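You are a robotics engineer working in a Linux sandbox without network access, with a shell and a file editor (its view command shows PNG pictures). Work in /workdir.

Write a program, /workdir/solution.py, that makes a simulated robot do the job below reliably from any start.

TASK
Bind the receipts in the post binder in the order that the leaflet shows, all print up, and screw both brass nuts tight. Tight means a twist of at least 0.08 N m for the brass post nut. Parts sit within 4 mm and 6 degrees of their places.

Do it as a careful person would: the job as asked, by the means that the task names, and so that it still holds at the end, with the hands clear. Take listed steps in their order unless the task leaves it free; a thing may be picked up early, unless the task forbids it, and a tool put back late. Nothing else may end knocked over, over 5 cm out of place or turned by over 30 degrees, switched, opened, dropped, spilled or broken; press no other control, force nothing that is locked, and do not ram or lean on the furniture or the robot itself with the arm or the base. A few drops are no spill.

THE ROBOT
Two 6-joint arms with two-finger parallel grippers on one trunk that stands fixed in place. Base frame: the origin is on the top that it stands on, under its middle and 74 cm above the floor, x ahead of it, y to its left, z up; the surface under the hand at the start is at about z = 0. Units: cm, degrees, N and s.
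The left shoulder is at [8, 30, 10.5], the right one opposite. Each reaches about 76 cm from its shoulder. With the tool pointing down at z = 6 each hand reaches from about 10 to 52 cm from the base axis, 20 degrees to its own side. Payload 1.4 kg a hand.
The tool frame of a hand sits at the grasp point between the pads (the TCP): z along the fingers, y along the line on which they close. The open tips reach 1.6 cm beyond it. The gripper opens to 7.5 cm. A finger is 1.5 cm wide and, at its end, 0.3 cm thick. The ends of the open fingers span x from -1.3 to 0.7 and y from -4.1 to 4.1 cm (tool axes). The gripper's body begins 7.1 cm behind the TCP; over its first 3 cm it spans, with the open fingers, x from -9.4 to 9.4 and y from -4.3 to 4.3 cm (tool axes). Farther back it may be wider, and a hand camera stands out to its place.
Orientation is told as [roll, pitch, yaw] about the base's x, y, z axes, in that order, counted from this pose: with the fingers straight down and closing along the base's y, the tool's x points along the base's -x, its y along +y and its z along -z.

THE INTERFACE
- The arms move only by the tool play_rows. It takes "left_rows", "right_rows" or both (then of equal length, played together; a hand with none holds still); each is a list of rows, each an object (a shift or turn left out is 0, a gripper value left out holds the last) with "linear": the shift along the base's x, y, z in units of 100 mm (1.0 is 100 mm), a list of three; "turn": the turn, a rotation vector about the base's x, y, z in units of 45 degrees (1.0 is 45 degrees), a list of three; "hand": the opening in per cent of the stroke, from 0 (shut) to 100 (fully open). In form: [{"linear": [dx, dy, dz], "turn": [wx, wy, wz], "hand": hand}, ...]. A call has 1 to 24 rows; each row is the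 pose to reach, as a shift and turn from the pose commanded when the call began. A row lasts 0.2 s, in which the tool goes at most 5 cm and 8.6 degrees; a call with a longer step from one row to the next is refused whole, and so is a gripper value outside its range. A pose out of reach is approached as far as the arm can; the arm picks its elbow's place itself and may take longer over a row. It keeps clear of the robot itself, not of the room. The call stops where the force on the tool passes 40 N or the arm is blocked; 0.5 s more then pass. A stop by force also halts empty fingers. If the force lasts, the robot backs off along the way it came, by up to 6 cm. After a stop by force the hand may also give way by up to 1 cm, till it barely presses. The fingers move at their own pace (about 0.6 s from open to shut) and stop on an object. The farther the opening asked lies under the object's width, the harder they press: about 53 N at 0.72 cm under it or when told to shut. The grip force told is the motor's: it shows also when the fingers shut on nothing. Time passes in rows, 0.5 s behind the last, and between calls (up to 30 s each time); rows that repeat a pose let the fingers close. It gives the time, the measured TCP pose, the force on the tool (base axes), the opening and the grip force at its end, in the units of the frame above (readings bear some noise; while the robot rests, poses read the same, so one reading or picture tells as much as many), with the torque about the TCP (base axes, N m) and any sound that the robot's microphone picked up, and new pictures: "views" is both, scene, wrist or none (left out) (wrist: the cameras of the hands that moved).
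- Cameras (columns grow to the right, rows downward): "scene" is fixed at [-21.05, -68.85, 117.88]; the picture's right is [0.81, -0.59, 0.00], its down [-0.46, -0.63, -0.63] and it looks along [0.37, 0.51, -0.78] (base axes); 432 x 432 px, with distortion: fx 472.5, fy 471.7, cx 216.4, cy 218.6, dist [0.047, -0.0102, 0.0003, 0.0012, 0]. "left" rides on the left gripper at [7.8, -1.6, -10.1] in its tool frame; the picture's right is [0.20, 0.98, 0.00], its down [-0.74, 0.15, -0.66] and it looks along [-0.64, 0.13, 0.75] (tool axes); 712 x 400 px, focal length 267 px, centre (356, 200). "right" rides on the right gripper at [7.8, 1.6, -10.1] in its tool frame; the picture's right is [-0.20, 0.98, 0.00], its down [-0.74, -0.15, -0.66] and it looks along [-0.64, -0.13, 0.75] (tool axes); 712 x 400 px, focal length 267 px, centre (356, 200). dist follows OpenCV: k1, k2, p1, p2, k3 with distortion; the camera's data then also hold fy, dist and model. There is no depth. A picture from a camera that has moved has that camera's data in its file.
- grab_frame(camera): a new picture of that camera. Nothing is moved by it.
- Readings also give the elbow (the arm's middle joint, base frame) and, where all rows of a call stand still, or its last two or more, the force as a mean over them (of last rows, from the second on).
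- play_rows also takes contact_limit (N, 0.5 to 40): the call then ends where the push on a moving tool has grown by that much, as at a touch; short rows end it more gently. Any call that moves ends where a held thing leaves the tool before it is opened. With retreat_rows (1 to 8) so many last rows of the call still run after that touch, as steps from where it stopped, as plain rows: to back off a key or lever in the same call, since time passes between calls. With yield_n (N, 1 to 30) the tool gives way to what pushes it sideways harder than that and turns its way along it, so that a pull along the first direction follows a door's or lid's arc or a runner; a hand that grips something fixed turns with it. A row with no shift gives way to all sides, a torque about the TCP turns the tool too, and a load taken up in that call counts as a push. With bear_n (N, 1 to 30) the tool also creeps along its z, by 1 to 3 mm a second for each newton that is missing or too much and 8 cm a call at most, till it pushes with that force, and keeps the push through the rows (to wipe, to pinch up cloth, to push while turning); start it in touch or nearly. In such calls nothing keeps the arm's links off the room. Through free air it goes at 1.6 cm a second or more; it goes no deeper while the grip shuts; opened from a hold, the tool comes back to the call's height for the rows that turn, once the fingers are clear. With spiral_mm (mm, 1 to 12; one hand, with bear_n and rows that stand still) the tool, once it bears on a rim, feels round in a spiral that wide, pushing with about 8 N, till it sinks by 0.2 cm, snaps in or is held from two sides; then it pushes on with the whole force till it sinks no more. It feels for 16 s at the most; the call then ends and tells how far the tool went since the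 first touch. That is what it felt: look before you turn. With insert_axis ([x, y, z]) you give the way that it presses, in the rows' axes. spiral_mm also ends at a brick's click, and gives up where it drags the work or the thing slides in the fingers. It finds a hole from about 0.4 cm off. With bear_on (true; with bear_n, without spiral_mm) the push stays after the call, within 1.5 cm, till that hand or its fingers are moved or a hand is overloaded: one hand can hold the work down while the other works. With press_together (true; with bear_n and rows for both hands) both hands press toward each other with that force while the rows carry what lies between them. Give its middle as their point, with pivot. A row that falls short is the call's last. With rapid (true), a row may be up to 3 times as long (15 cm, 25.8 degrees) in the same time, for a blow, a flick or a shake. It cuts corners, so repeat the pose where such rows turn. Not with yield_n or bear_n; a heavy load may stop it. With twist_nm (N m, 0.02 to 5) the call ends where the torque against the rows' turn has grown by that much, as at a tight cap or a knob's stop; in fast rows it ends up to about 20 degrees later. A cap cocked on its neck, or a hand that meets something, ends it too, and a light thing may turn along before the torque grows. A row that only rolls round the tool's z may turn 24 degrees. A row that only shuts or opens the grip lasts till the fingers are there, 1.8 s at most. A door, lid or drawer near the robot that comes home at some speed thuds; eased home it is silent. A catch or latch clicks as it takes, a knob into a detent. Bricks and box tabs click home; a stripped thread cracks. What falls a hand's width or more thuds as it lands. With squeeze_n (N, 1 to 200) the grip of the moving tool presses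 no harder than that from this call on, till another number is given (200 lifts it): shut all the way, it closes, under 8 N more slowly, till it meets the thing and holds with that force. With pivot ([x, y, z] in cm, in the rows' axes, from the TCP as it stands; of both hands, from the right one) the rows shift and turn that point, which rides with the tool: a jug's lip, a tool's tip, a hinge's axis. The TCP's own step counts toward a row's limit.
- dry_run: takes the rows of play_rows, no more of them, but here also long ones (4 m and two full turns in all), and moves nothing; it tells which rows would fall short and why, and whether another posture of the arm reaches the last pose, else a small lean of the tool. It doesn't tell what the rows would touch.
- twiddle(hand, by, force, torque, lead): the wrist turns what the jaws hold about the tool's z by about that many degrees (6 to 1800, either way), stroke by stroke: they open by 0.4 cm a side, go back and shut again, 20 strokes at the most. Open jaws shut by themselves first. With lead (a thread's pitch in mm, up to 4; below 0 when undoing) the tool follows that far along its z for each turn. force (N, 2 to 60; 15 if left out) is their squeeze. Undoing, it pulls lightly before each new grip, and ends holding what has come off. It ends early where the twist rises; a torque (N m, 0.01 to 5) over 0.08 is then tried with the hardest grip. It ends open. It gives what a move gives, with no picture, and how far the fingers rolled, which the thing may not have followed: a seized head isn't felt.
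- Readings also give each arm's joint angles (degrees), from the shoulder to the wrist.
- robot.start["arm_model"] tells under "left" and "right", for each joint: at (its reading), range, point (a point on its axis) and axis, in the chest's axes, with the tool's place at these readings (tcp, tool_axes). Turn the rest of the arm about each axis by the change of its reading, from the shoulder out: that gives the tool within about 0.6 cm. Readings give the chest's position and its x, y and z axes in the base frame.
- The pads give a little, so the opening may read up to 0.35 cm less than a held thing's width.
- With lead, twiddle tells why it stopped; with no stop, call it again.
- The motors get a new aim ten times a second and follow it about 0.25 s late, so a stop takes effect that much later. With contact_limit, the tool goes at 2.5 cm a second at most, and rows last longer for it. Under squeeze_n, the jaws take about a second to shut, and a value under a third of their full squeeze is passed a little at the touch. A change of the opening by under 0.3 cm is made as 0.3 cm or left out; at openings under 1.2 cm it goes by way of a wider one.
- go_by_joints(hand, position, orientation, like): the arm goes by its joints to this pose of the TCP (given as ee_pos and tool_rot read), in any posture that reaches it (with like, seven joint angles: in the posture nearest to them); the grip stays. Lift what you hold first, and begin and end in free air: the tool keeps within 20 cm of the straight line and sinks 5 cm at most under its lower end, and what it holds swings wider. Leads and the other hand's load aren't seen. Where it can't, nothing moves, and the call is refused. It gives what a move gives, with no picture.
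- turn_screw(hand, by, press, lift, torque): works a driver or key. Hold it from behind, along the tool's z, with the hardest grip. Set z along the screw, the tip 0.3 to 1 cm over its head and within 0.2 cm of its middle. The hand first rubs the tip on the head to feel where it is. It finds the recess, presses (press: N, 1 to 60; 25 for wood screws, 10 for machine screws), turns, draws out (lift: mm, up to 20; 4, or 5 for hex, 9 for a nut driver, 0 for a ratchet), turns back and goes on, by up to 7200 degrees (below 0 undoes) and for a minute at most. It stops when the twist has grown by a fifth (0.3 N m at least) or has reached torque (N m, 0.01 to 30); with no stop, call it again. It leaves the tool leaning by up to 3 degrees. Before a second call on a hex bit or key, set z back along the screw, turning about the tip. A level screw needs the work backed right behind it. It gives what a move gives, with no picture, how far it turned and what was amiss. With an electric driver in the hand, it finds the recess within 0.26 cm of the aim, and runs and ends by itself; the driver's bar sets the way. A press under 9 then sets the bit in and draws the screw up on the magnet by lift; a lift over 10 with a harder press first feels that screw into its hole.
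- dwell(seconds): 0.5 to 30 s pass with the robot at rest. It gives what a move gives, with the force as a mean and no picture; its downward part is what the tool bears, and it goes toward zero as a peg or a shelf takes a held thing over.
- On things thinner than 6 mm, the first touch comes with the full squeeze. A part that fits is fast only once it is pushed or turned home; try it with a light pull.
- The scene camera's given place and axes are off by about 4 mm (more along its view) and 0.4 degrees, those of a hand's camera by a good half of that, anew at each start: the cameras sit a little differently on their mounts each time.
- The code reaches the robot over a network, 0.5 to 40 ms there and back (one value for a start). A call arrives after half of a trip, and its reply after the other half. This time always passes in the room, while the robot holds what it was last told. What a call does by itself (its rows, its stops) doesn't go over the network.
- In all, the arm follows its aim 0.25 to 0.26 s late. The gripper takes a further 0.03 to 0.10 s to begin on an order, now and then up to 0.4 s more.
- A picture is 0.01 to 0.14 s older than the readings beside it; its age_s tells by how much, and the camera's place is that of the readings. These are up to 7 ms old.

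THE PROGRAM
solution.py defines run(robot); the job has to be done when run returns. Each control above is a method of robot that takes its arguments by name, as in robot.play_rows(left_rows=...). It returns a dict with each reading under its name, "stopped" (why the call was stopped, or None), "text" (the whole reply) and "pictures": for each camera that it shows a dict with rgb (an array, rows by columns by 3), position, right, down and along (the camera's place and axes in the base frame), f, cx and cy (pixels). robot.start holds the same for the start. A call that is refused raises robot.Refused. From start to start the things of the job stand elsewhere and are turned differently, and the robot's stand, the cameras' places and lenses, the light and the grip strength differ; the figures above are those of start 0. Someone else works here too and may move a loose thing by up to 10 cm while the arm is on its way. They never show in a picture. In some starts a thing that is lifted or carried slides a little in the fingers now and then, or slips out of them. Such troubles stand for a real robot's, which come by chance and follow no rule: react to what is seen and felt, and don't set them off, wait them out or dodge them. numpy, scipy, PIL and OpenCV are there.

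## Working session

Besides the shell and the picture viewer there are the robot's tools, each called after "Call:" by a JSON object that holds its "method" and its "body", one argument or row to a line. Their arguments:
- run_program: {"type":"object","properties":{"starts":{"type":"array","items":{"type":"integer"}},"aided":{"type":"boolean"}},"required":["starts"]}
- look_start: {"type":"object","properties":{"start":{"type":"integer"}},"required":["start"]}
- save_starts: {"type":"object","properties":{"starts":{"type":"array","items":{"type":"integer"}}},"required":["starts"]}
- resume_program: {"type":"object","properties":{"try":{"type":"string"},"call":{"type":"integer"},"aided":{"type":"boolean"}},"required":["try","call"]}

Start 0 reads:
time_s: 0.0
left_ee_pos: [39.79, 29.31, 11.27]
left_tool_rot: [-0.8, 0.5, 0.5]
left_ft_force: [-0.3, -0.6, 0.5]
left_torque: [-0.07, 0.0, 0.03]
left_gripper_width: 7.49
left_grasp_force: 0.1
left_joint angles: [0.6, 25.1, 0.0, 76.8, 78.7, 89.2, 1.1]
left_elbow: [19.19, 29.88, 34.4]
right_ee_pos: [39.87, -29.33, 12.13]
right_tool_rot: [0.8, 0.9, -0.5]
right_ft_force: [0.0, 1.0, -0.9]
right_torque: [0.02, 0.01, -0.04]
right_gripper_width: 7.49
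right_grasp_force: 0.1
right_joint angles: [0.6, 25.8, 0.0, 73.8, 81.3, 89.1, 1.1]
right_elbow: [19.5, -29.91, 34.31]
chest position: [0.02, -0.0, 10.5]
chest axes: [[1.0, 0.0, 0.0], [0.0, 1.0, 0.0], [0.0, 0.0, 1.0]]
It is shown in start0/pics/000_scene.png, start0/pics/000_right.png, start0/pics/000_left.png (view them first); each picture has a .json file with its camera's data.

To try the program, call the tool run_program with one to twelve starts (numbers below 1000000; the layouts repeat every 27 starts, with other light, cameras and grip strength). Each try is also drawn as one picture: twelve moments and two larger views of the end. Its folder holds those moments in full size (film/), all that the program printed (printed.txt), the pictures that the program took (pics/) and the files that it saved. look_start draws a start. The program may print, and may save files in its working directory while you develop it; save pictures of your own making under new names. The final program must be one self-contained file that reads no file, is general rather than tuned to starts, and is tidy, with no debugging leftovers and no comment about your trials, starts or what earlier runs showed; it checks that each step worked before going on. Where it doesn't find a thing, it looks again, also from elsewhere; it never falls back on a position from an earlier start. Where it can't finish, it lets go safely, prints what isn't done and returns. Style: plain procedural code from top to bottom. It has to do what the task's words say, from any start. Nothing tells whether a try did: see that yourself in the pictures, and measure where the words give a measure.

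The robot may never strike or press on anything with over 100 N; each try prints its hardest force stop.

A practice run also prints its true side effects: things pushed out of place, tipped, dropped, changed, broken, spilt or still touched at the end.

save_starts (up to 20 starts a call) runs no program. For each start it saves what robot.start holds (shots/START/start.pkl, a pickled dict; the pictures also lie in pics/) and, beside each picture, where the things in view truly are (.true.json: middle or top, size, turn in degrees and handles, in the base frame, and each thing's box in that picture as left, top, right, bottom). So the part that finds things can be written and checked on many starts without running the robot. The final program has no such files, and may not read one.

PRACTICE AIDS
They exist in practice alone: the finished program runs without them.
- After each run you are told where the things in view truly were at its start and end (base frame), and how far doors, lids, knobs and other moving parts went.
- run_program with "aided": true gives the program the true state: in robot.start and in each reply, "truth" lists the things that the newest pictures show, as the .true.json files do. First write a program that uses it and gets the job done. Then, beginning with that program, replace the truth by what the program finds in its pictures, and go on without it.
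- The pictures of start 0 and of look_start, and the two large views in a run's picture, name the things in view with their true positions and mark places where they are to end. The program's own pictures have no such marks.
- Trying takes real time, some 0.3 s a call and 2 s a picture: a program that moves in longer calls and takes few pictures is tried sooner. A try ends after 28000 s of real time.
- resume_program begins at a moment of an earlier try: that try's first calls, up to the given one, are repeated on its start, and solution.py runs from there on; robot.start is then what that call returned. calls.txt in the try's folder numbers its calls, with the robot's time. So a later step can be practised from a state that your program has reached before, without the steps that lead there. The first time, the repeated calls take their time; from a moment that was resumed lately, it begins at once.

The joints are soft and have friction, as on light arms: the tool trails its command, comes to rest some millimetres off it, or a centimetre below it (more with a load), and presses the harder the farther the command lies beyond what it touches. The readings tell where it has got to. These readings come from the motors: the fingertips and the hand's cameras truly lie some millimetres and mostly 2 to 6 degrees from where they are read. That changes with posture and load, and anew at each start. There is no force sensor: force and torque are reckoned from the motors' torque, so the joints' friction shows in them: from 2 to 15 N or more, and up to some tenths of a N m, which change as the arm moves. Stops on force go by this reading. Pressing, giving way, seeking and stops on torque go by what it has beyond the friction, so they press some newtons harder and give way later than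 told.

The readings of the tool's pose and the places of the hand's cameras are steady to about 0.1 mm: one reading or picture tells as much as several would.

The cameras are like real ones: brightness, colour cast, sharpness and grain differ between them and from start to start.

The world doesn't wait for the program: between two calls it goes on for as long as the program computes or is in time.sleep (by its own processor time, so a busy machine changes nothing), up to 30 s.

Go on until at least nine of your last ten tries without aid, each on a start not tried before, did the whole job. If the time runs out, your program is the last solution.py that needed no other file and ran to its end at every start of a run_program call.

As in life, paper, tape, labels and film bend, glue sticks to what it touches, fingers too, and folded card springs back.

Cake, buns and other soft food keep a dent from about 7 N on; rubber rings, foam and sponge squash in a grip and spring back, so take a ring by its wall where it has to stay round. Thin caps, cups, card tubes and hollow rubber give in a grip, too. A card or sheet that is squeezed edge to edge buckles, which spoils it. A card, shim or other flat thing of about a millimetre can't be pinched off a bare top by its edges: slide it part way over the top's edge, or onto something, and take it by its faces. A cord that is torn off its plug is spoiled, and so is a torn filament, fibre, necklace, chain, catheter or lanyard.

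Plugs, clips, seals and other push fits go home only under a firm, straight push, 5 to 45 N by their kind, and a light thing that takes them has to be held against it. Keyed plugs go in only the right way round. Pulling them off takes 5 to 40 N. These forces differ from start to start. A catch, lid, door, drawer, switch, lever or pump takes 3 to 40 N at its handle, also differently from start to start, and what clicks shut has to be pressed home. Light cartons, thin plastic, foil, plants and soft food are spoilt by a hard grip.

```bash
cd /workdir; ls -laR . | head -50; cat start0/pics/*.json; nproc; free -g; python3 -V
```

```text
.:
total 16
drwxr-xr-x  4 agent agent 4096 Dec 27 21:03 .
drwxr-xr-x 22 root  root  4096 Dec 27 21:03 ..
drwxr-xr-x  2 agent agent 4096 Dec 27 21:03 pics
drwxr-xr-x  3 agent agent 4096 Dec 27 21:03 start0

./pics:
total 8
drwxr-xr-x 2 agent agent 4096 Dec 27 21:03 .
drwxr-xr-x 4 agent agent 4096 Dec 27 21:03 ..

./start0:
total 12
drwxr-xr-x 3 agent agent 4096 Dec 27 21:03 .
drwxr-xr-x 4 agent agent 4096 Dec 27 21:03 ..
drwxr-xr-x 2 agent agent 4096 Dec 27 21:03 pics

./start0/pics:
total 1180
drwxr-xr-x 2 agent agent   4096 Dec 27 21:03 .
drwxr-xr-x 3 agent agent   4096 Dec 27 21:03 ..
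-rw-r--r-- 1 agent agent    195 Jan  1  1970 000_left.json
-rw-r--r-- 1 agent agent 409540 Jan  1  1970 000_left.png
-rw-r--r-- 1 agent agent    196 Jan  1  1970 000_right.json
-rw-r--r-- 1 agent agent 448484 Jan  1  1970 000_right.png
-rw-r--r-- 1 agent agent    274 Jan  1  1970 000_scene.json
-rw-r--r-- 1 agent agent 325584 Jan  1  1970 000_scene.png
{"position": [32.01, 27.77, 21.55], "right": [-0.2125, 0.977, -0.0128], "down": [0.7423, 0.1699, 0.6481], "along": [0.6355, 0.1283, -0.7614], "f": 266.7, "cx": 356.0, "cy": 200.0, "age_s": 0.114}{"position": [32.18, -27.68, 22.32], "right": [0.2113, 0.9774, 0.0104], "down": [0.7474, -0.1685, 0.6427], "along": [0.6299, -0.128, -0.7661], "f": 266.7, "cx": 356.0, "cy": 200.0, "age_s": 0.097}{"position": [-21.05, -68.85, 117.88], "right": [0.8081, -0.5891, 0.0], "down": [-0.4594, -0.6302, -0.626], "along": [0.3688, 0.5059, -0.7798], "f": 472.5, "cx": 216.4, "cy": 218.6, "fy": 471.7, "dist": [0.047, -0.0102, 0.0003, 0.0012, 0], "model": "radial", "age_s": 0.098}2
               total        used        free      shared  buff/cache   available
Mem:               3           0           3           0           0           3
Swap:              0           0           0
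Python 3.13.15
```

View /workdir/start0/pics/000_scene.png

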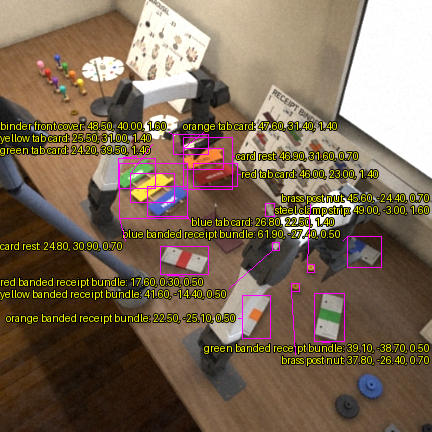

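View /workdir/start0/pics/000_right.png

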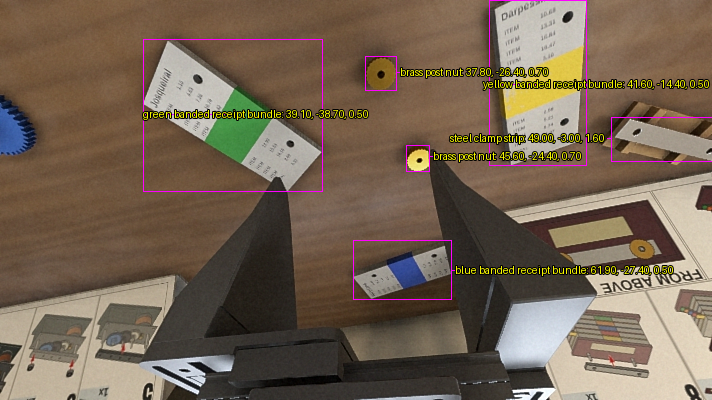

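View /workdir/start0/pics/000_left.png

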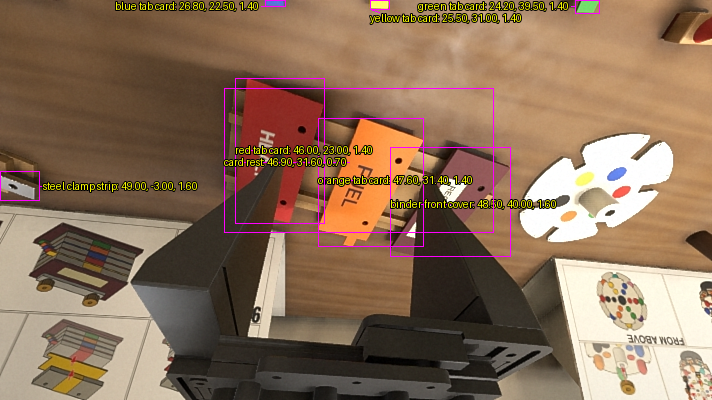

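Call:
{"method": "save_starts", "body": {
  "starts": [0,1,2,3,4,5,6,7,8,9,10,11,12,13,14,15,16,17,18,19]
}}

```text
shots/0: start.pkl, pics/000_scene.true.json, pics/000_right.true.json, pics/000_left.true.json
shots/1: start.pkl, pics/000_scene.true.json, pics/000_right.true.json, pics/000_left.true.json
shots/2: start.pkl, pics/000_scene.true.json, pics/000_right.true.json, pics/000_left.true.json
shots/3: start.pkl, pics/000_scene.true.json, pics/000_right.true.json, pics/000_left.true.json
shots/4: start.pkl, pics/000_scene.true.json, pics/000_right.true.json, pics/000_left.true.json
shots/5: start.pkl, pics/000_scene.true.json, pics/000_right.true.json, pics/000_left.true.json
shots/6: start.pkl, pics/000_scene.true.json, pics/000_right.true.json, pics/000_left.true.json
shots/7: start.pkl, pics/000_scene.true.json, pics/000_right.true.json, pics/000_left.true.json
shots/8: start.pkl, pics/000_scene.true.json, pics/000_right.true.json, pics/000_left.true.json
shots/9: start.pkl, pics/000_scene.true.json, pics/000_right.true.json, pics/000_left.true.json
shots/10: start.pkl, pics/000_scene.true.json, pics/000_right.true.json, pics/000_left.true.json
shots/11: start.pkl, pics/000_scene.true.json, pics/000_right.true.json, pics/000_left.true.json
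shots/12: start.pkl, pics/000_scene.true.json, pics/000_right.true.json, pics/000_left.true.json
shots/13: start.pkl, pics/000_scene.true.json, pics/000_right.true.json, pics/000_left.true.json
shots/14: start.pkl, pics/000_scene.true.json, pics/000_right.true.json, pics/000_left.true.json
shots/15: start.pkl, pics/000_scene.true.json, pics/000_right.true.json, pics/000_left.true.json
shots/16: start.pkl, pics/000_scene.true.json, pics/000_right.true.json, pics/000_left.true.json
shots/17: start.pkl, pics/000_scene.true.json, pics/000_right.true.json, pics/000_left.true.json
shots/18: start.pkl, pics/000_scene.true.json, pics/000_right.true.json, pics/000_left.true.json
shots/19: start.pkl, pics/000_scene.true.json, pics/000_right.true.json, pics/000_left.true.json
```

Call:
{"method": "look_start", "body": {
  "start": 1
}}

```text
time_s: 0.0
left_ee_pos: [39.8, 29.31, 11.16]
left_tool_rot: [-0.7, 0.5, 0.3]
left_ft_force: [0.3, 0.2, 0.0]
left_torque: [-0.02, -0.02, -0.02]
left_gripper_width: 7.5
left_grasp_force: 0.0
left_joint angles: [0.7, 25.1, 0.0, 76.9, 78.4, 89.3, 0.9]
left_elbow: [19.21, 29.8, 34.4]
right_ee_pos: [39.94, -29.32, 12.14]
right_tool_rot: [0.9, 0.9, -0.3]
right_ft_force: [-0.8, -0.3, -0.3]
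right_torque: [-0.01, 0.0, -0.03]
right_gripper_width: 7.5
right_grasp_force: 0.1
right_joint angles: [0.6, 26.0, 0.0, 73.5, 81.3, 89.1, 0.9]
right_elbow: [19.6, -29.91, 34.2]
chest position: [0.01, -0.01, 10.48]
chest axes: [[1.0, 0.0, 0.0], [0.0, 1.0, 0.0], [0.0, 0.0, 1.0]]
pictures: runs/002_start1/pics/000_scene.png, runs/002_start1/pics/000_right.png, runs/002_start1/pics/000_left.png
```

```bash
cd /workdir; ls shots/0 shots/0/pics; cat shots/0/pics/000_scene.true.json; echo; python3 -c "
import pickle
d=pickle.load(open('shots/0/start.pkl','rb'))
for k,v in d.items():
    if k=='pictures':
        for c,p in v.items(): print(c,{kk:(vv if kk!='rgb' else vv.shape) for kk,vv in p.items()})
    else: print(k,repr(v))
"
```

```text
shots/0:
pics
start.pkl

shots/0/pics:
000_left.json
000_left.png
000_left.true.json
000_right.json
000_right.png
000_right.true.json
000_scene.json
000_scene.png
000_scene.true.json
{"time_s": 0.0, "things": [{"name": "green tab card", "centre": [24.2, 39.5, 1.4], "size": [14.4, 5.6, 0.2], "yaw": 9.0, "tilt": 0, "foot_top_z": [1.3, 1.5], "box": [118, 158, 155, 188]}, {"name": "green banded receipt bundle", "centre": [39.1, -38.7, 0.5], "size": [13.0, 5.6, 0.9], "yaw": 35.0, "tilt": 0, "foot_top_z": [0.0, 0.9], "box": [314, 293, 344, 341]}, {"name": "orange tab card", "centre": [47.6, 31.4, 1.4], "size": [14.4, 5.6, 0.2], "yaw": -11.0, "tilt": 0, "foot_top_z": [1.3, 1.5], "box": [183, 148, 223, 169]}, {"name": "orange banded receipt bundle", "centre": [22.5, -25.1, 0.5], "size": [13.0, 5.6, 0.9], "yaw": 23.0, "tilt": 0, "foot_top_z": [0.0, 0.9], "box": [242, 295, 270, 338]}, {"name": "blue tab card", "centre": [26.8, 22.5, 1.4], "size": [14.4, 5.6, 0.2], "yaw": 9.0, "tilt": 0, "foot_top_z": [1.3, 1.5], "box": [147, 186, 187, 216]}, {"name":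 "blue banded receipt bundle", "centre": [61.9, -27.4, 0.5], "size": [13.0, 5.6, 0.9], "yaw": 103.0, "tilt": 0, "foot_top_z": [0.0, 0.9], "box": [347, 236, 381, 267]}, {"name": "red tab card", "centre": [46.0, 23.0, 1.4], "size": [14.4, 5.6, 0.2], "yaw": -11.0, "tilt": 0, "foot_top_z": [1.3, 1.5], "box": [193, 163, 237, 186]}, {"name": "red banded receipt bundle", "centre": [17.6, 0.3, 0.5], "size": [13.0, 5.6, 0.9], "yaw": -56.0, "tilt": 0, "foot_top_z": [0.0, 0.9], "box": [160, 246, 208, 274]}, {"name": "yellow tab card", "centre": [25.5, 31.0, 1.4], "size": [14.4, 5.6, 0.2], "yaw": 9.0, "tilt": 0, "foot_top_z": [1.3, 1.5], "box": [130, 173, 174, 202]}, {"name": "yellow banded receipt bundle", "centre": [41.6, -14.4, 0.5], "size": [13.0, 5.6, 0.9], "yaw": 10.0, "tilt": 0, "foot_top_z": [0.0, 0.9], "box": [272, 242, 279, 250]}, {"name": "binder front cover", "centre": [48.5, 40.0, 1.6], "size": [13.6, 5.6, 0.5], "yaw": -11.0, "tilt": 0, "foot_top_z": [1.3, 1.8], "box": [173, 134, 208, 154]}, {"name": "steel clamp strip", "centre": [49.0, -3.0, 1.6], "size": [11.0, 1.6, 0.5], "yaw": -117.0, "tilt": 0, "foot_top_z": [1.3, 1.8], "box": [265, 203, 274, 216]}, {"name": "brass post nut", "centre": [45.6, -24.4, 0.7], "size": [2.2, 2.2, 1.3], "yaw": -151.0, "tilt": 0, "foot_top_z": [0.0, 1.3], "box": [307, 264, 314, 272]}, {"name": "brass post nut", "centre": [37.8, -26.4, 0.7], "size": [2.2, 2.2, 1.3], "yaw": -145.0, "tilt": 0, "foot_top_z": [0.0, 1.3], "box": [291, 283, 299, 291]}, {"name": "card rest", "centre": [46.9, 31.6, 0.7], "size": [25.0, 10.0, 1.3], "yaw": -101.0, "tilt": 0, "foot_top_z": [0.0, 1.3], "box": [183, 137, 232, 189]}, {"name": "card rest", "centre": [24.8, 30.9, 0.7], "size": [25.0, 10.0, 1.3], "yaw": -81.0, "tilt": 0, "foot_top_z": [0.0, 1.3], "box": [119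, 163, 187, 218]}]}
stopped None
text 'time_s: 0.0\nleft_ee_pos: [39.79, 29.31, 11.27]\nleft_tool_rot: [-0.8, 0.5, 0.5]\nleft_ft_force: [-0.3, -0.6, 0.5]\nleft_torque: [-0.07, 0.0, 0.03]\nleft_gripper_width: 7.49\nleft_grasp_force: 0.1\nleft_joint angles: [0.6, 25.1, 0.0, 76.8, 78.7, 89.2, 1.1]\nleft_elbow: [19.19, 29.88, 34.4]\nright_ee_pos: [39.87, -29.33, 12.13]\nright_tool_rot: [0.8, 0.9, -0.5]\nright_ft_force: [0.0, 1.0, -0.9]\nright_torque: [0.02, 0.01, -0.04]\nright_gripper_width: 7.49\nright_grasp_force: 0.1\nright_joint angles: [0.6, 25.8, 0.0, 73.8, 81.3, 89.1, 1.1]\nright_elbow: [19.5, -29.91, 34.31]\nchest position: [0.02, -0.0, 10.5]\nchest axes: [[1.0, 0.0, 0.0], [0.0, 1.0, 0.0], [0.0, 0.0, 1.0]]'
time_s 0.0
left_ee_pos [39.79, 29.31, 11.27]
left_tool_rot [-0.8, 0.5, 0.5]
left_ft_force [-0.3, -0.6, 0.5]
left_torque [-0.07, 0.0, 0.03]
left_gripper_width 7.49
left_grasp_force 0.1
left_joint angles [0.6, 25.1, 0.0, 76.8, 78.7, 89.2, 1.1]
left_elbow [19.19, 29.88, 34.4]
right_ee_pos [39.87, -29.33, 12.13]
right_tool_rot [0.8, 0.9, -0.5]
right_ft_force [0.0, 1.0, -0.9]
right_torque [0.02, 0.01, -0.04]
right_gripper_width 7.49
right_grasp_force 0.1
right_joint angles [0.6, 25.8, 0.0, 73.8, 81.3, 89.1, 1.1]
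right_elbow [19.5, -29.91, 34.31]
chest position [0.02, -0.0, 10.5]
chest axes [[1.0, 0.0, 0.0], [0.0, 1.0, 0.0], [0.0, 0.0, 1.0]]
scene {'position': array([-21.05, -68.85, 117.88]), 'right': array([ 0.8081, -0.5891,  0.    ]), 'down': array([-0.4594, -0.6302, -0.626 ]), 'along': array([ 0.3688,  0.5059, -0.7798]), 'f': 472.5, 'cx': 216.4, 'cy': 218.6, 'fy': 471.7, 'dist': array([ 0.047 , -0.0102,  0.0003,  0.0012,  0.    ]), 'model': 'radial', 'age_s': 0.098, 'rgb': (432, 432, 3)}
right {'position': array([ 32.18, -27.68,  22.32]), 'right': array([0.2113, 0.9774, 0.0104]), 'down': array([ 0.7474, -0.1685,  0.6427]), 'along': array([ 0.6299, -0.128 , -0.7661]), 'f': 266.7, 'cx': 356.0, 'cy': 200.0, 'age_s': 0.097, 'rgb': (400, 712, 3)}
left {'position': array([32.01, 27.77, 21.55]), 'right': array([-0.2125,  0.977 , -0.0128]), 'down': array([0.7423, 0.1699, 0.6481]), 'along': array([ 0.6355,  0.1283, -0.7614]), 'f': 266.7, 'cx': 356.0, 'cy': 200.0, 'age_s': 0.114, 'rgb': (400, 712, 3)}
arm_model {'left': {'at': [0.62, 25.06, 0.0, 76.76, 78.68, 89.19, 1.12], 'range': [[-148.0, 173.0], [-88.0, 118.0], [0.0, 0.0], [2.0, 175.0], [-88.0, 88.0], [2.0, 178.0], [-118.0, 118.0]], 'point': [[6.0, 30.0, -4.09], [8.0, 29.98, 0.0], [8.0, 29.98, 0.0], [19.18, 29.85, 23.92], [44.39, 29.58, 24.77], [48.27, 29.54, 17.34], [44.29, 29.53, 13.84]], 'axis': [[0.0, 0.0, -1.0], [0.0109, 0.9999, 0.0], [0.0, 0.0, 0.0], [0.0109, 0.9999, 0.0], [0.0109, 0.9999, 0.0], [0.9999, -0.0109, -0.0087], [0.0089, 0.0141, 0.9999]], 'slides': [False, False, False, False, False, False, False], 'tcp': [39.78, 29.31, 0.78], 'tool_axes': [[-0.9999, -0.0086, 0.009], [-0.0087, 0.9999, -0.014], [-0.0089, -0.0141, -0.9999]]}, 'right': {'at': [0.56, 25.82, 0.0, 73.83, 81.28, 89.14, 1.11], 'range': [[-148.0, 173.0], [-88.0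, 118.0], [0.0, 0.0], [2.0, 175.0], [-88.0, 88.0], [2.0, 178.0], [-118.0, 118.0]], 'point': [[6.0, -30.0, -4.09], [8.0, -29.98, 0.0], [8.0, -29.98, 0.0], [19.5, -29.87, 23.77], [44.66, -29.62, 25.58], [48.48, -29.59, 18.12], [44.48, -29.57, 14.65]], 'axis': [[0.0, 0.0, 1.0], [-0.0097, 1.0, 0.0], [0.0, 0.0, 0.0], [-0.0097, 1.0, 0.0], [-0.0097, 1.0, 0.0], [-0.9998, -0.0097, 0.0162], [-0.0163, 0.0149, -0.9998]], 'slides': [False, False, False, False, False, False, False], 'tcp': [39.86, -29.33, 1.63], 'tool_axes': [[-0.9998, 0.0096, 0.0165], [0.0098, 0.9998, 0.0147], [-0.0163, 0.0149, -0.9998]]}}
```

View /workdir/runs/002_start1/pics/000_scene.png

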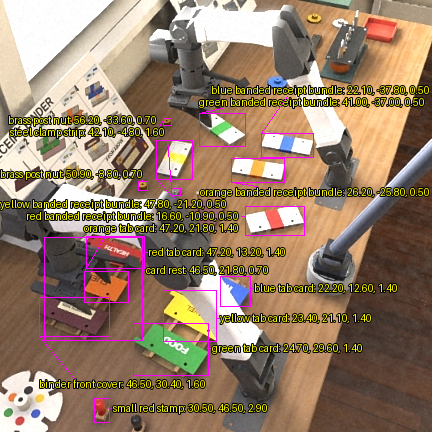

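```bash
cd /workdir; mkdir -p v; cat > mont.py <<'E'
import sys,cv2,numpy as np
def mont(files,cols,scale,out,labels=None):
    ims=[cv2.imread(f) if isinstance(f,str) else f for f in files]
    ims=[cv2.resize(i,None,fx=scale,fy=scale,interpolation=cv2.INTER_CUBIC if scale>1 else cv2.INTER_AREA) for i in ims]
    h=max(i.shape[0] for i in ims);w=max(i.shape[1] for i in ims)
    rows=(len(ims)+cols-1)//cols
    M=np.zeros((rows*h,cols*w,3),np.uint8)
    for k,i in enumerate(ims):
        r,c=divmod(k,cols);M[r*h:r*h+i.shape[0],c*w:c*w+i.shape[1]]=i
        if labels: cv2.putText(M,str(labels[k]),(c*w+4,r*h+16),0,0.55,(0,255,255),2)
    cv2.imwrite(out,M)
if __name__=='__main__':
    mont(sys.argv[4:],int(sys.argv[1]),float(sys.argv[2]),sys.argv[3],[f.split('/')[-1][:-4] for f in sys.argv[4:]])
E
python3 -c "
from mont import *
mont([f'shots/{i}/pics/000_scene.png' for i in range(12)],4,1.0,'v/a.png',list(range(12)))
mont([f'shots/0/pics/000_scene.png'],1,3,'v/b.png')
"
```

```text
(no output)
```

View /workdir/v/a.png

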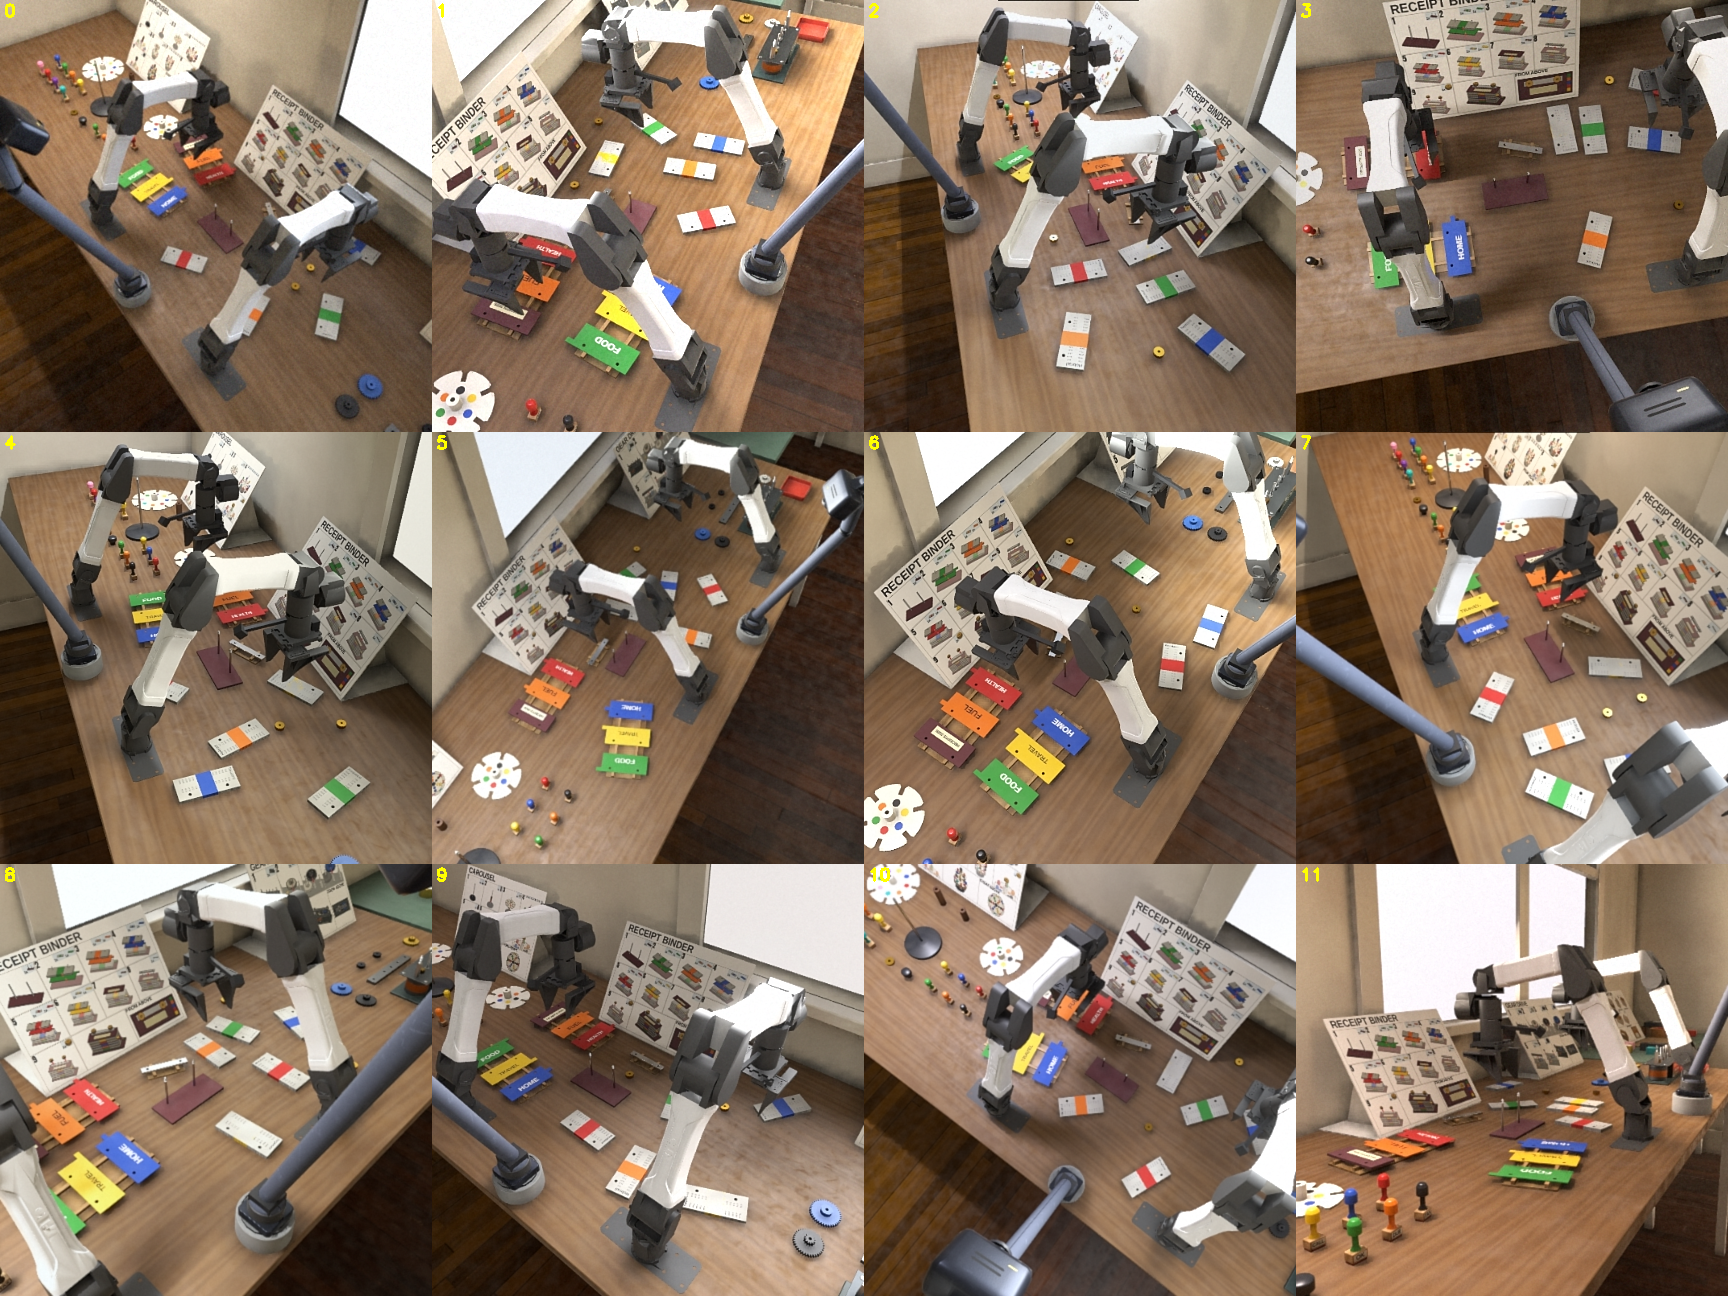

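View /workdir/v/b.png

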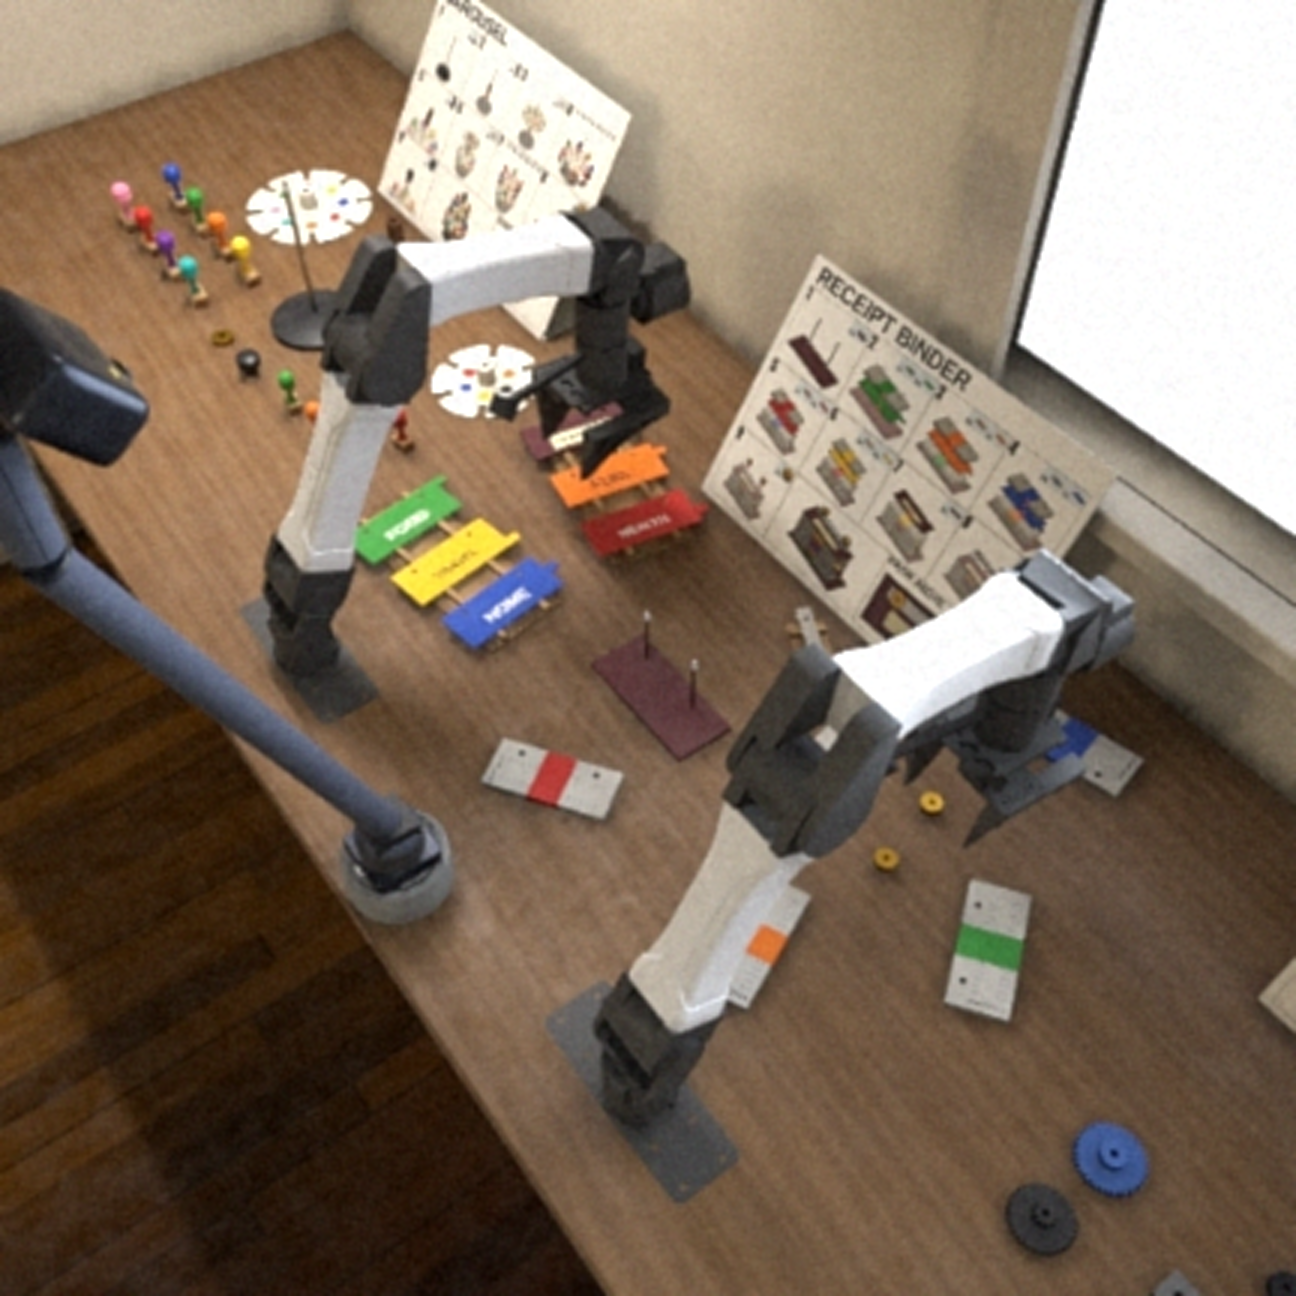

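Call:
{"method": "save_starts", "body": {
  "starts": [20,21,22,23,24,25,26,27,28,29,30]
}}

```text
shots/20: start.pkl, pics/000_scene.true.json, pics/000_right.true.json, pics/000_left.true.json
shots/21: start.pkl, pics/000_scene.true.json, pics/000_right.true.json, pics/000_left.true.json
shots/22: start.pkl, pics/000_scene.true.json, pics/000_right.true.json, pics/000_left.true.json
shots/23: start.pkl, pics/000_scene.true.json, pics/000_right.true.json, pics/000_left.true.json
shots/24: start.pkl, pics/000_scene.true.json, pics/000_right.true.json, pics/000_left.true.json
shots/25: start.pkl, pics/000_scene.true.json, pics/000_right.true.json, pics/000_left.true.json
shots/26: start.pkl, pics/000_scene.true.json, pics/000_right.true.json, pics/000_left.true.json
shots/27: start.pkl, pics/000_scene.true.json, pics/000_right.true.json, pics/000_left.true.json
shots/28: start.pkl, pics/000_scene.true.json, pics/000_right.true.json, pics/000_left.true.json
shots/29: start.pkl, pics/000_scene.true.json, pics/000_right.true.json, pics/000_left.true.json
shots/30: start.pkl, pics/000_scene.true.json, pics/000_right.true.json, pics/000_left.true.json
```

```bash
cd /workdir; cat > truths.py <<'E'
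import json,glob
def load(i):
    T={}
    for c in ['scene','left','right']:
        for t in json.load(open(f'shots/{i}/pics/000_{c}.true.json'))['things']:
            T[(t['name'],tuple(t['centre']))]=t
    return list(T.values())
if __name__=='__main__':
  names=set()
  for i in range(31):
    T=load(i)
    s=[]
    for t in sorted(T,key=lambda t:t['name'].split()[-1]):
        names.add((t['name'],tuple(t['size']),tuple(sorted(t.keys()))))
        n=t['name']
        if 'bundle' in n or 'nut' in n or 'strip' in n or 'binder' in n and 'front' not in n:
            s.append(f"{n[:3]}({t['centre'][0]:.0f},{t['centre'][1]:.0f},{t['yaw']:.0f}{'' if not t['tilt'] else ' T'+str(t['tilt'])})")
    print(i,' '.join(s))
  for n in sorted(names): print(n)
E
python3 truths.py
```

```text
0 gre(39,-39,35) ora(22,-25,23) blu(62,-27,103) red(18,0,-56) yel(42,-14,10) bra(46,-24,-151) bra(38,-26,-145) ste(49,-3,-117)
1 gre(41,-37,155) ora(26,-26,9) blu(22,-38,-173) red(17,-11,36) yel(48,-21,96) bra(56,-34,38) bra(51,-9,-77) ste(42,-5,-91)
2 gre(43,-39,3) ora(18,-46,64) blu(45,-55,-67) red(25,-28,175) yel(43,-27,-171) bra(22,-16,-21) bra(34,-54,148) ste(46,-13,-106)
3 gre(45,-15,-4) ora(17,-10,-25) blu(40,-29,-108) red(55,-33,-116) yel(46,-7,0) bra(58,-22,107) bra(22,-31,-83) ste(43,4,-110)
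4 gre(41,-58,-161) ora(28,-37,11) blu(17,-46,177) red(16,-15,128) yel(47,-27,-61) bra(51,-42,21) bra(38,-37,175) ste(41,-10,-62)
5 bin(32,27,-90) gre(48,-2,-109) ora(17,11,12) blu(33,-4,-70) red(19,-10,140) yel(42,12,9) bra(61,2,165) bra(51,-14,-101) ste(41,31,-89)
6 bin(32,17,-90) gre(38,-18,-9) ora(54,-9,-175) blu(12,-12,100) red(14,5,114) yel(45,4,-176) bra(59,-16,-170) bra(30,-6,-70) ste(42,14,-72)
7 bin(32,17,-90) gre(18,-16,-49) ora(23,-4,174) blu(36,-17,167) red(14,12,42) yel(46,7,-28) bra(37,-4,48) bra(46,-4,163) ste(45,23,-56)
8 gre(42,-38,12) ora(41,-28,177) blu(33,-51,162) red(23,-34,-179) yel(16,-14,6) bra(53,-45,-56) ste(43,-15,-114)
9 gre(40,-12,-158) ora(17,-16,11) blu(55,-33,-33) red(20,-1,88) yel(22,-35,-66) bra(40,4,-48) bra(46,-22,69) ste(47,4,-91)
10 gre(41,-20,-38) ora(20,10,-48) blu(45,-36,-132) red(15,-17,156) yel(46,-6,6) bra(27,-10,58) bra(60,-20,-92) ste(46,9,-72)
11 bin(32,37,-90) gre(44,18,-138) ora(28,15,0) blu(60,-4,79) red(20,27,-11) yel(30,6,-4) bra(29,-7,-178) bra(43,-1,-142) ste(48,37,-114)
12 gre(44,-31,118) ora(26,-24,-99) blu(28,-40,-91) red(18,-7,-54) yel(45,-14,-25) bra(43,-45,165) bra(35,-35,76) ste(44,-1,-65)
13 gre(55,-20,2) ora(22,-12,28) blu(33,-29,-29) red(17,10,10) yel(42,-7,1) bra(39,11,-137) bra(56,-29,-140) ste(46,3,-102)
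14 gre(44,-45,73) ora(30,-47,11) blu(17,-56,-2) red(20,-19,25) yel(59,-56,14) bra(41,-31,87) bra(48,-56,-49) ste(42,-18,-101)
15 gre(43,-31,-79) ora(28,-24,13) blu(24,-41,129) red(22,-1,-70) yel(46,-18,-2) bra(55,-29,0) bra(60,-32,-109) ste(46,-6,-109)
16 gre(49,-27,-97) ora(24,-26,-16) blu(33,-45,-98) red(15,-7,-63) yel(53,-42,9) bra(42,-15,-98) bra(25,-3,5) ste(43,-1,-100)
17 gre(19,39,-170) ora(20,14,178) blu(28,-0,24) red(19,30,-8) yel(43,21,-170) bra(42,14,30) bra(53,-2,66) ste(44,42,-98)
18 gre(44,-15,0) ora(22,-19,4) blu(50,-29,-93) red(26,-7,1) yel(42,-7,3) bra(19,6,145) bra(29,-35,-15) ste(50,12,-101)
19 gre(39,-30,16) ora(21,-23,-46) blu(20,-43,2) red(17,-8,-1) yel(44,-18,158) bra(32,-40,-153) bra(57,-36,144) ste(46,-2,-92)
20 gre(49,-34,56) ora(29,-18,0) blu(18,-42,155) red(18,-2,118) yel(46,-16,3) bra(40,-26,91) bra(38,-44,47) ste(44,-6,-66)
21 gre(46,-46,0) ora(20,-43,152) blu(43,-59,53) red(19,-29,168) yel(19,-61,32) bra(56,-56,108) bra(44,-20,60) ste(48,-30,-74)
22 gre(44,-22,137) ora(26,-16,32) blu(23,-35,100) red(17,-1,0) yel(44,-4,-153) bra(59,-26,6) bra(43,-36,80) ste(46,11,-79)
23 gre(54,-64,140) ora(27,-44,7) blu(35,-57,-12) red(16,-22,7) yel(44,-41,-61) bra(8,-54,-84) bra(46,-54,-131) ste(49,-24,-92)
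24 gre(51,-20,172) ora(36,-11,51) blu(23,-32,130) red(15,-1,102) yel(53,-33,-162) bra(19,-19,153) bra(41,-36,130) ste(50,10,-82)
25 bin(32,12,-90) gre(42,-27,-91) ora(20,-21,-5) blu(57,-25,42) red(18,-4,-5) yel(45,-9,-94) bra(39,7,-153) bra(37,-7,14) ste(48,8,-92)
26 gre(47,-29,-106) ora(24,-15,10) blu(20,-25,-165) red(21,3,100) yel(37,-10,-80) bra(36,-24,-35) bra(44,-3,3) ste(44,8,-109)
27 gre(39,-39,35) ora(22,-25,23) blu(62,-27,103) red(18,0,-56) yel(42,-14,10) bra(46,-24,-151) bra(38,-26,-145) ste(49,-3,-117)
28 gre(41,-37,155) ora(26,-26,9) blu(22,-38,-173) red(17,-11,36) yel(48,-21,96) bra(56,-34,38) bra(51,-9,-77) ste(42,-5,-91)
29 gre(43,-39,3) ora(18,-46,64) blu(45,-55,-67) red(25,-28,175) yel(43,-27,-171) bra(22,-16,-21) bra(34,-54,148) ste(46,-13,-106)
30 gre(45,-15,-4) ora(17,-10,-25) blu(40,-29,-108) red(55,-33,-116) yel(46,-7,0) bra(58,-22,107) bra(22,-31,-83) ste(43,4,-110)
('bar rest', (9.0, 4.0, 1.3), ('box', 'centre', 'foot_top_z', 'name', 'size', 'tilt', 'yaw'))
('bar rest', (9.0, 4.0, 1.3), ('centre', 'foot_top_z', 'name', 'size', 'tilt', 'yaw'))
('binder back board', (15.6, 6.8, 8.3), ('centre', 'foot_top_z', 'name', 'size', 'tilt', 'yaw'))
('binder front cover', (13.6, 5.6, 0.5), ('centre', 'foot_top_z', 'name', 'size', 'tilt', 'yaw'))
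('blue banded receipt bundle', (13.0, 5.6, 0.9), ('box', 'centre', 'foot_top_z', 'name', 'size', 'tilt', 'yaw'))
('blue banded receipt bundle', (13.0, 5.6, 0.9), ('centre', 'foot_top_z', 'name', 'size', 'tilt', 'yaw'))
('blue gear', (6.0, 6.0, 1.8), ('box', 'centre', 'foot_top_z', 'name', 'size', 'tilt', 'yaw'))
('blue tab card', (14.4, 5.6, 0.2), ('centre', 'foot_top_z', 'name', 'size', 'tilt', 'yaw'))
('brass post nut', (2.2, 2.2, 1.3), ('box', 'centre', 'foot_top_z', 'name', 'size', 'tilt', 'yaw'))
('brass post nut', (2.2, 2.2, 1.3), ('centre', 'foot_top_z', 'name', 'size', 'tilt', 'yaw'))
('card rest', (25.0, 10.0, 1.3), ('centre', 'foot_top_z', 'name', 'size', 'tilt', 'yaw'))
('green banded receipt bundle', (13.0, 5.6, 0.9), ('box', 'centre', 'foot_top_z', 'name', 'size', 'tilt', 'yaw'))
('green banded receipt bundle', (13.0, 5.6, 0.9), ('centre', 'foot_top_z', 'name', 'size', 'tilt', 'yaw'))
('green tab card', (14.4, 5.6, 0.2), ('centre', 'foot_top_z', 'name', 'size', 'tilt', 'yaw'))
('orange banded receipt bundle', (13.0, 5.6, 0.9), ('box', 'centre', 'foot_top_z', 'name', 'size', 'tilt', 'yaw'))
('orange banded receipt bundle', (13.0, 5.6, 0.9), ('centre', 'foot_top_z', 'name', 'size', 'tilt', 'yaw'))
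('orange tab card', (14.4, 5.6, 0.2), ('box', 'centre', 'foot_top_z', 'name', 'size', 'tilt', 'yaw'))
('orange tab card', (14.4, 5.6, 0.2), ('centre', 'foot_top_z', 'name', 'size', 'tilt', 'yaw'))
('red banded receipt bundle', (13.0, 5.6, 0.9), ('box', 'centre', 'foot_top_z', 'name', 'size', 'tilt', 'yaw'))
('red banded receipt bundle', (13.0, 5.6, 0.9), ('centre', 'foot_top_z', 'name', 'size', 'tilt', 'yaw'))
('red tab card', (14.4, 5.6, 0.2), ('box', 'centre', 'foot_top_z', 'name', 'size', 'tilt', 'yaw'))
('red tab card', (14.4, 5.6, 0.2), ('centre', 'foot_top_z', 'name', 'size', 'tilt', 'yaw'))
('small blue stamp', (2.5, 1.9, 5.8), ('centre', 'foot_top_z', 'name', 'size', 'tilt', 'yaw'))
('small red stamp', (2.5, 1.9, 5.8), ('centre', 'foot_top_z', 'name', 'size', 'tilt', 'yaw'))
('small stamp wheel', (13.9, 14.0, 3.0), ('centre', 'foot_top_z', 'name', 'size', 'tilt', 'yaw'))
('steel clamp strip', (11.0, 1.6, 0.5), ('box', 'centre', 'foot_top_z', 'name', 'size', 'tilt', 'yaw'))
('steel clamp strip', (11.0, 1.6, 0.5), ('centre', 'foot_top_z', 'name', 'size', 'tilt', 'yaw'))
('yellow banded receipt bundle', (13.0, 5.6, 0.9), ('box', 'centre', 'foot_top_z', 'name', 'size', 'tilt', 'yaw'))
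('yellow banded receipt bundle', (13.0, 5.6, 0.9), ('centre', 'foot_top_z', 'name', 'size', 'tilt', 'yaw'))
('yellow tab card', (14.4, 5.6, 0.2), ('centre', 'foot_top_z', 'name', 'size', 'tilt', 'yaw'))
```

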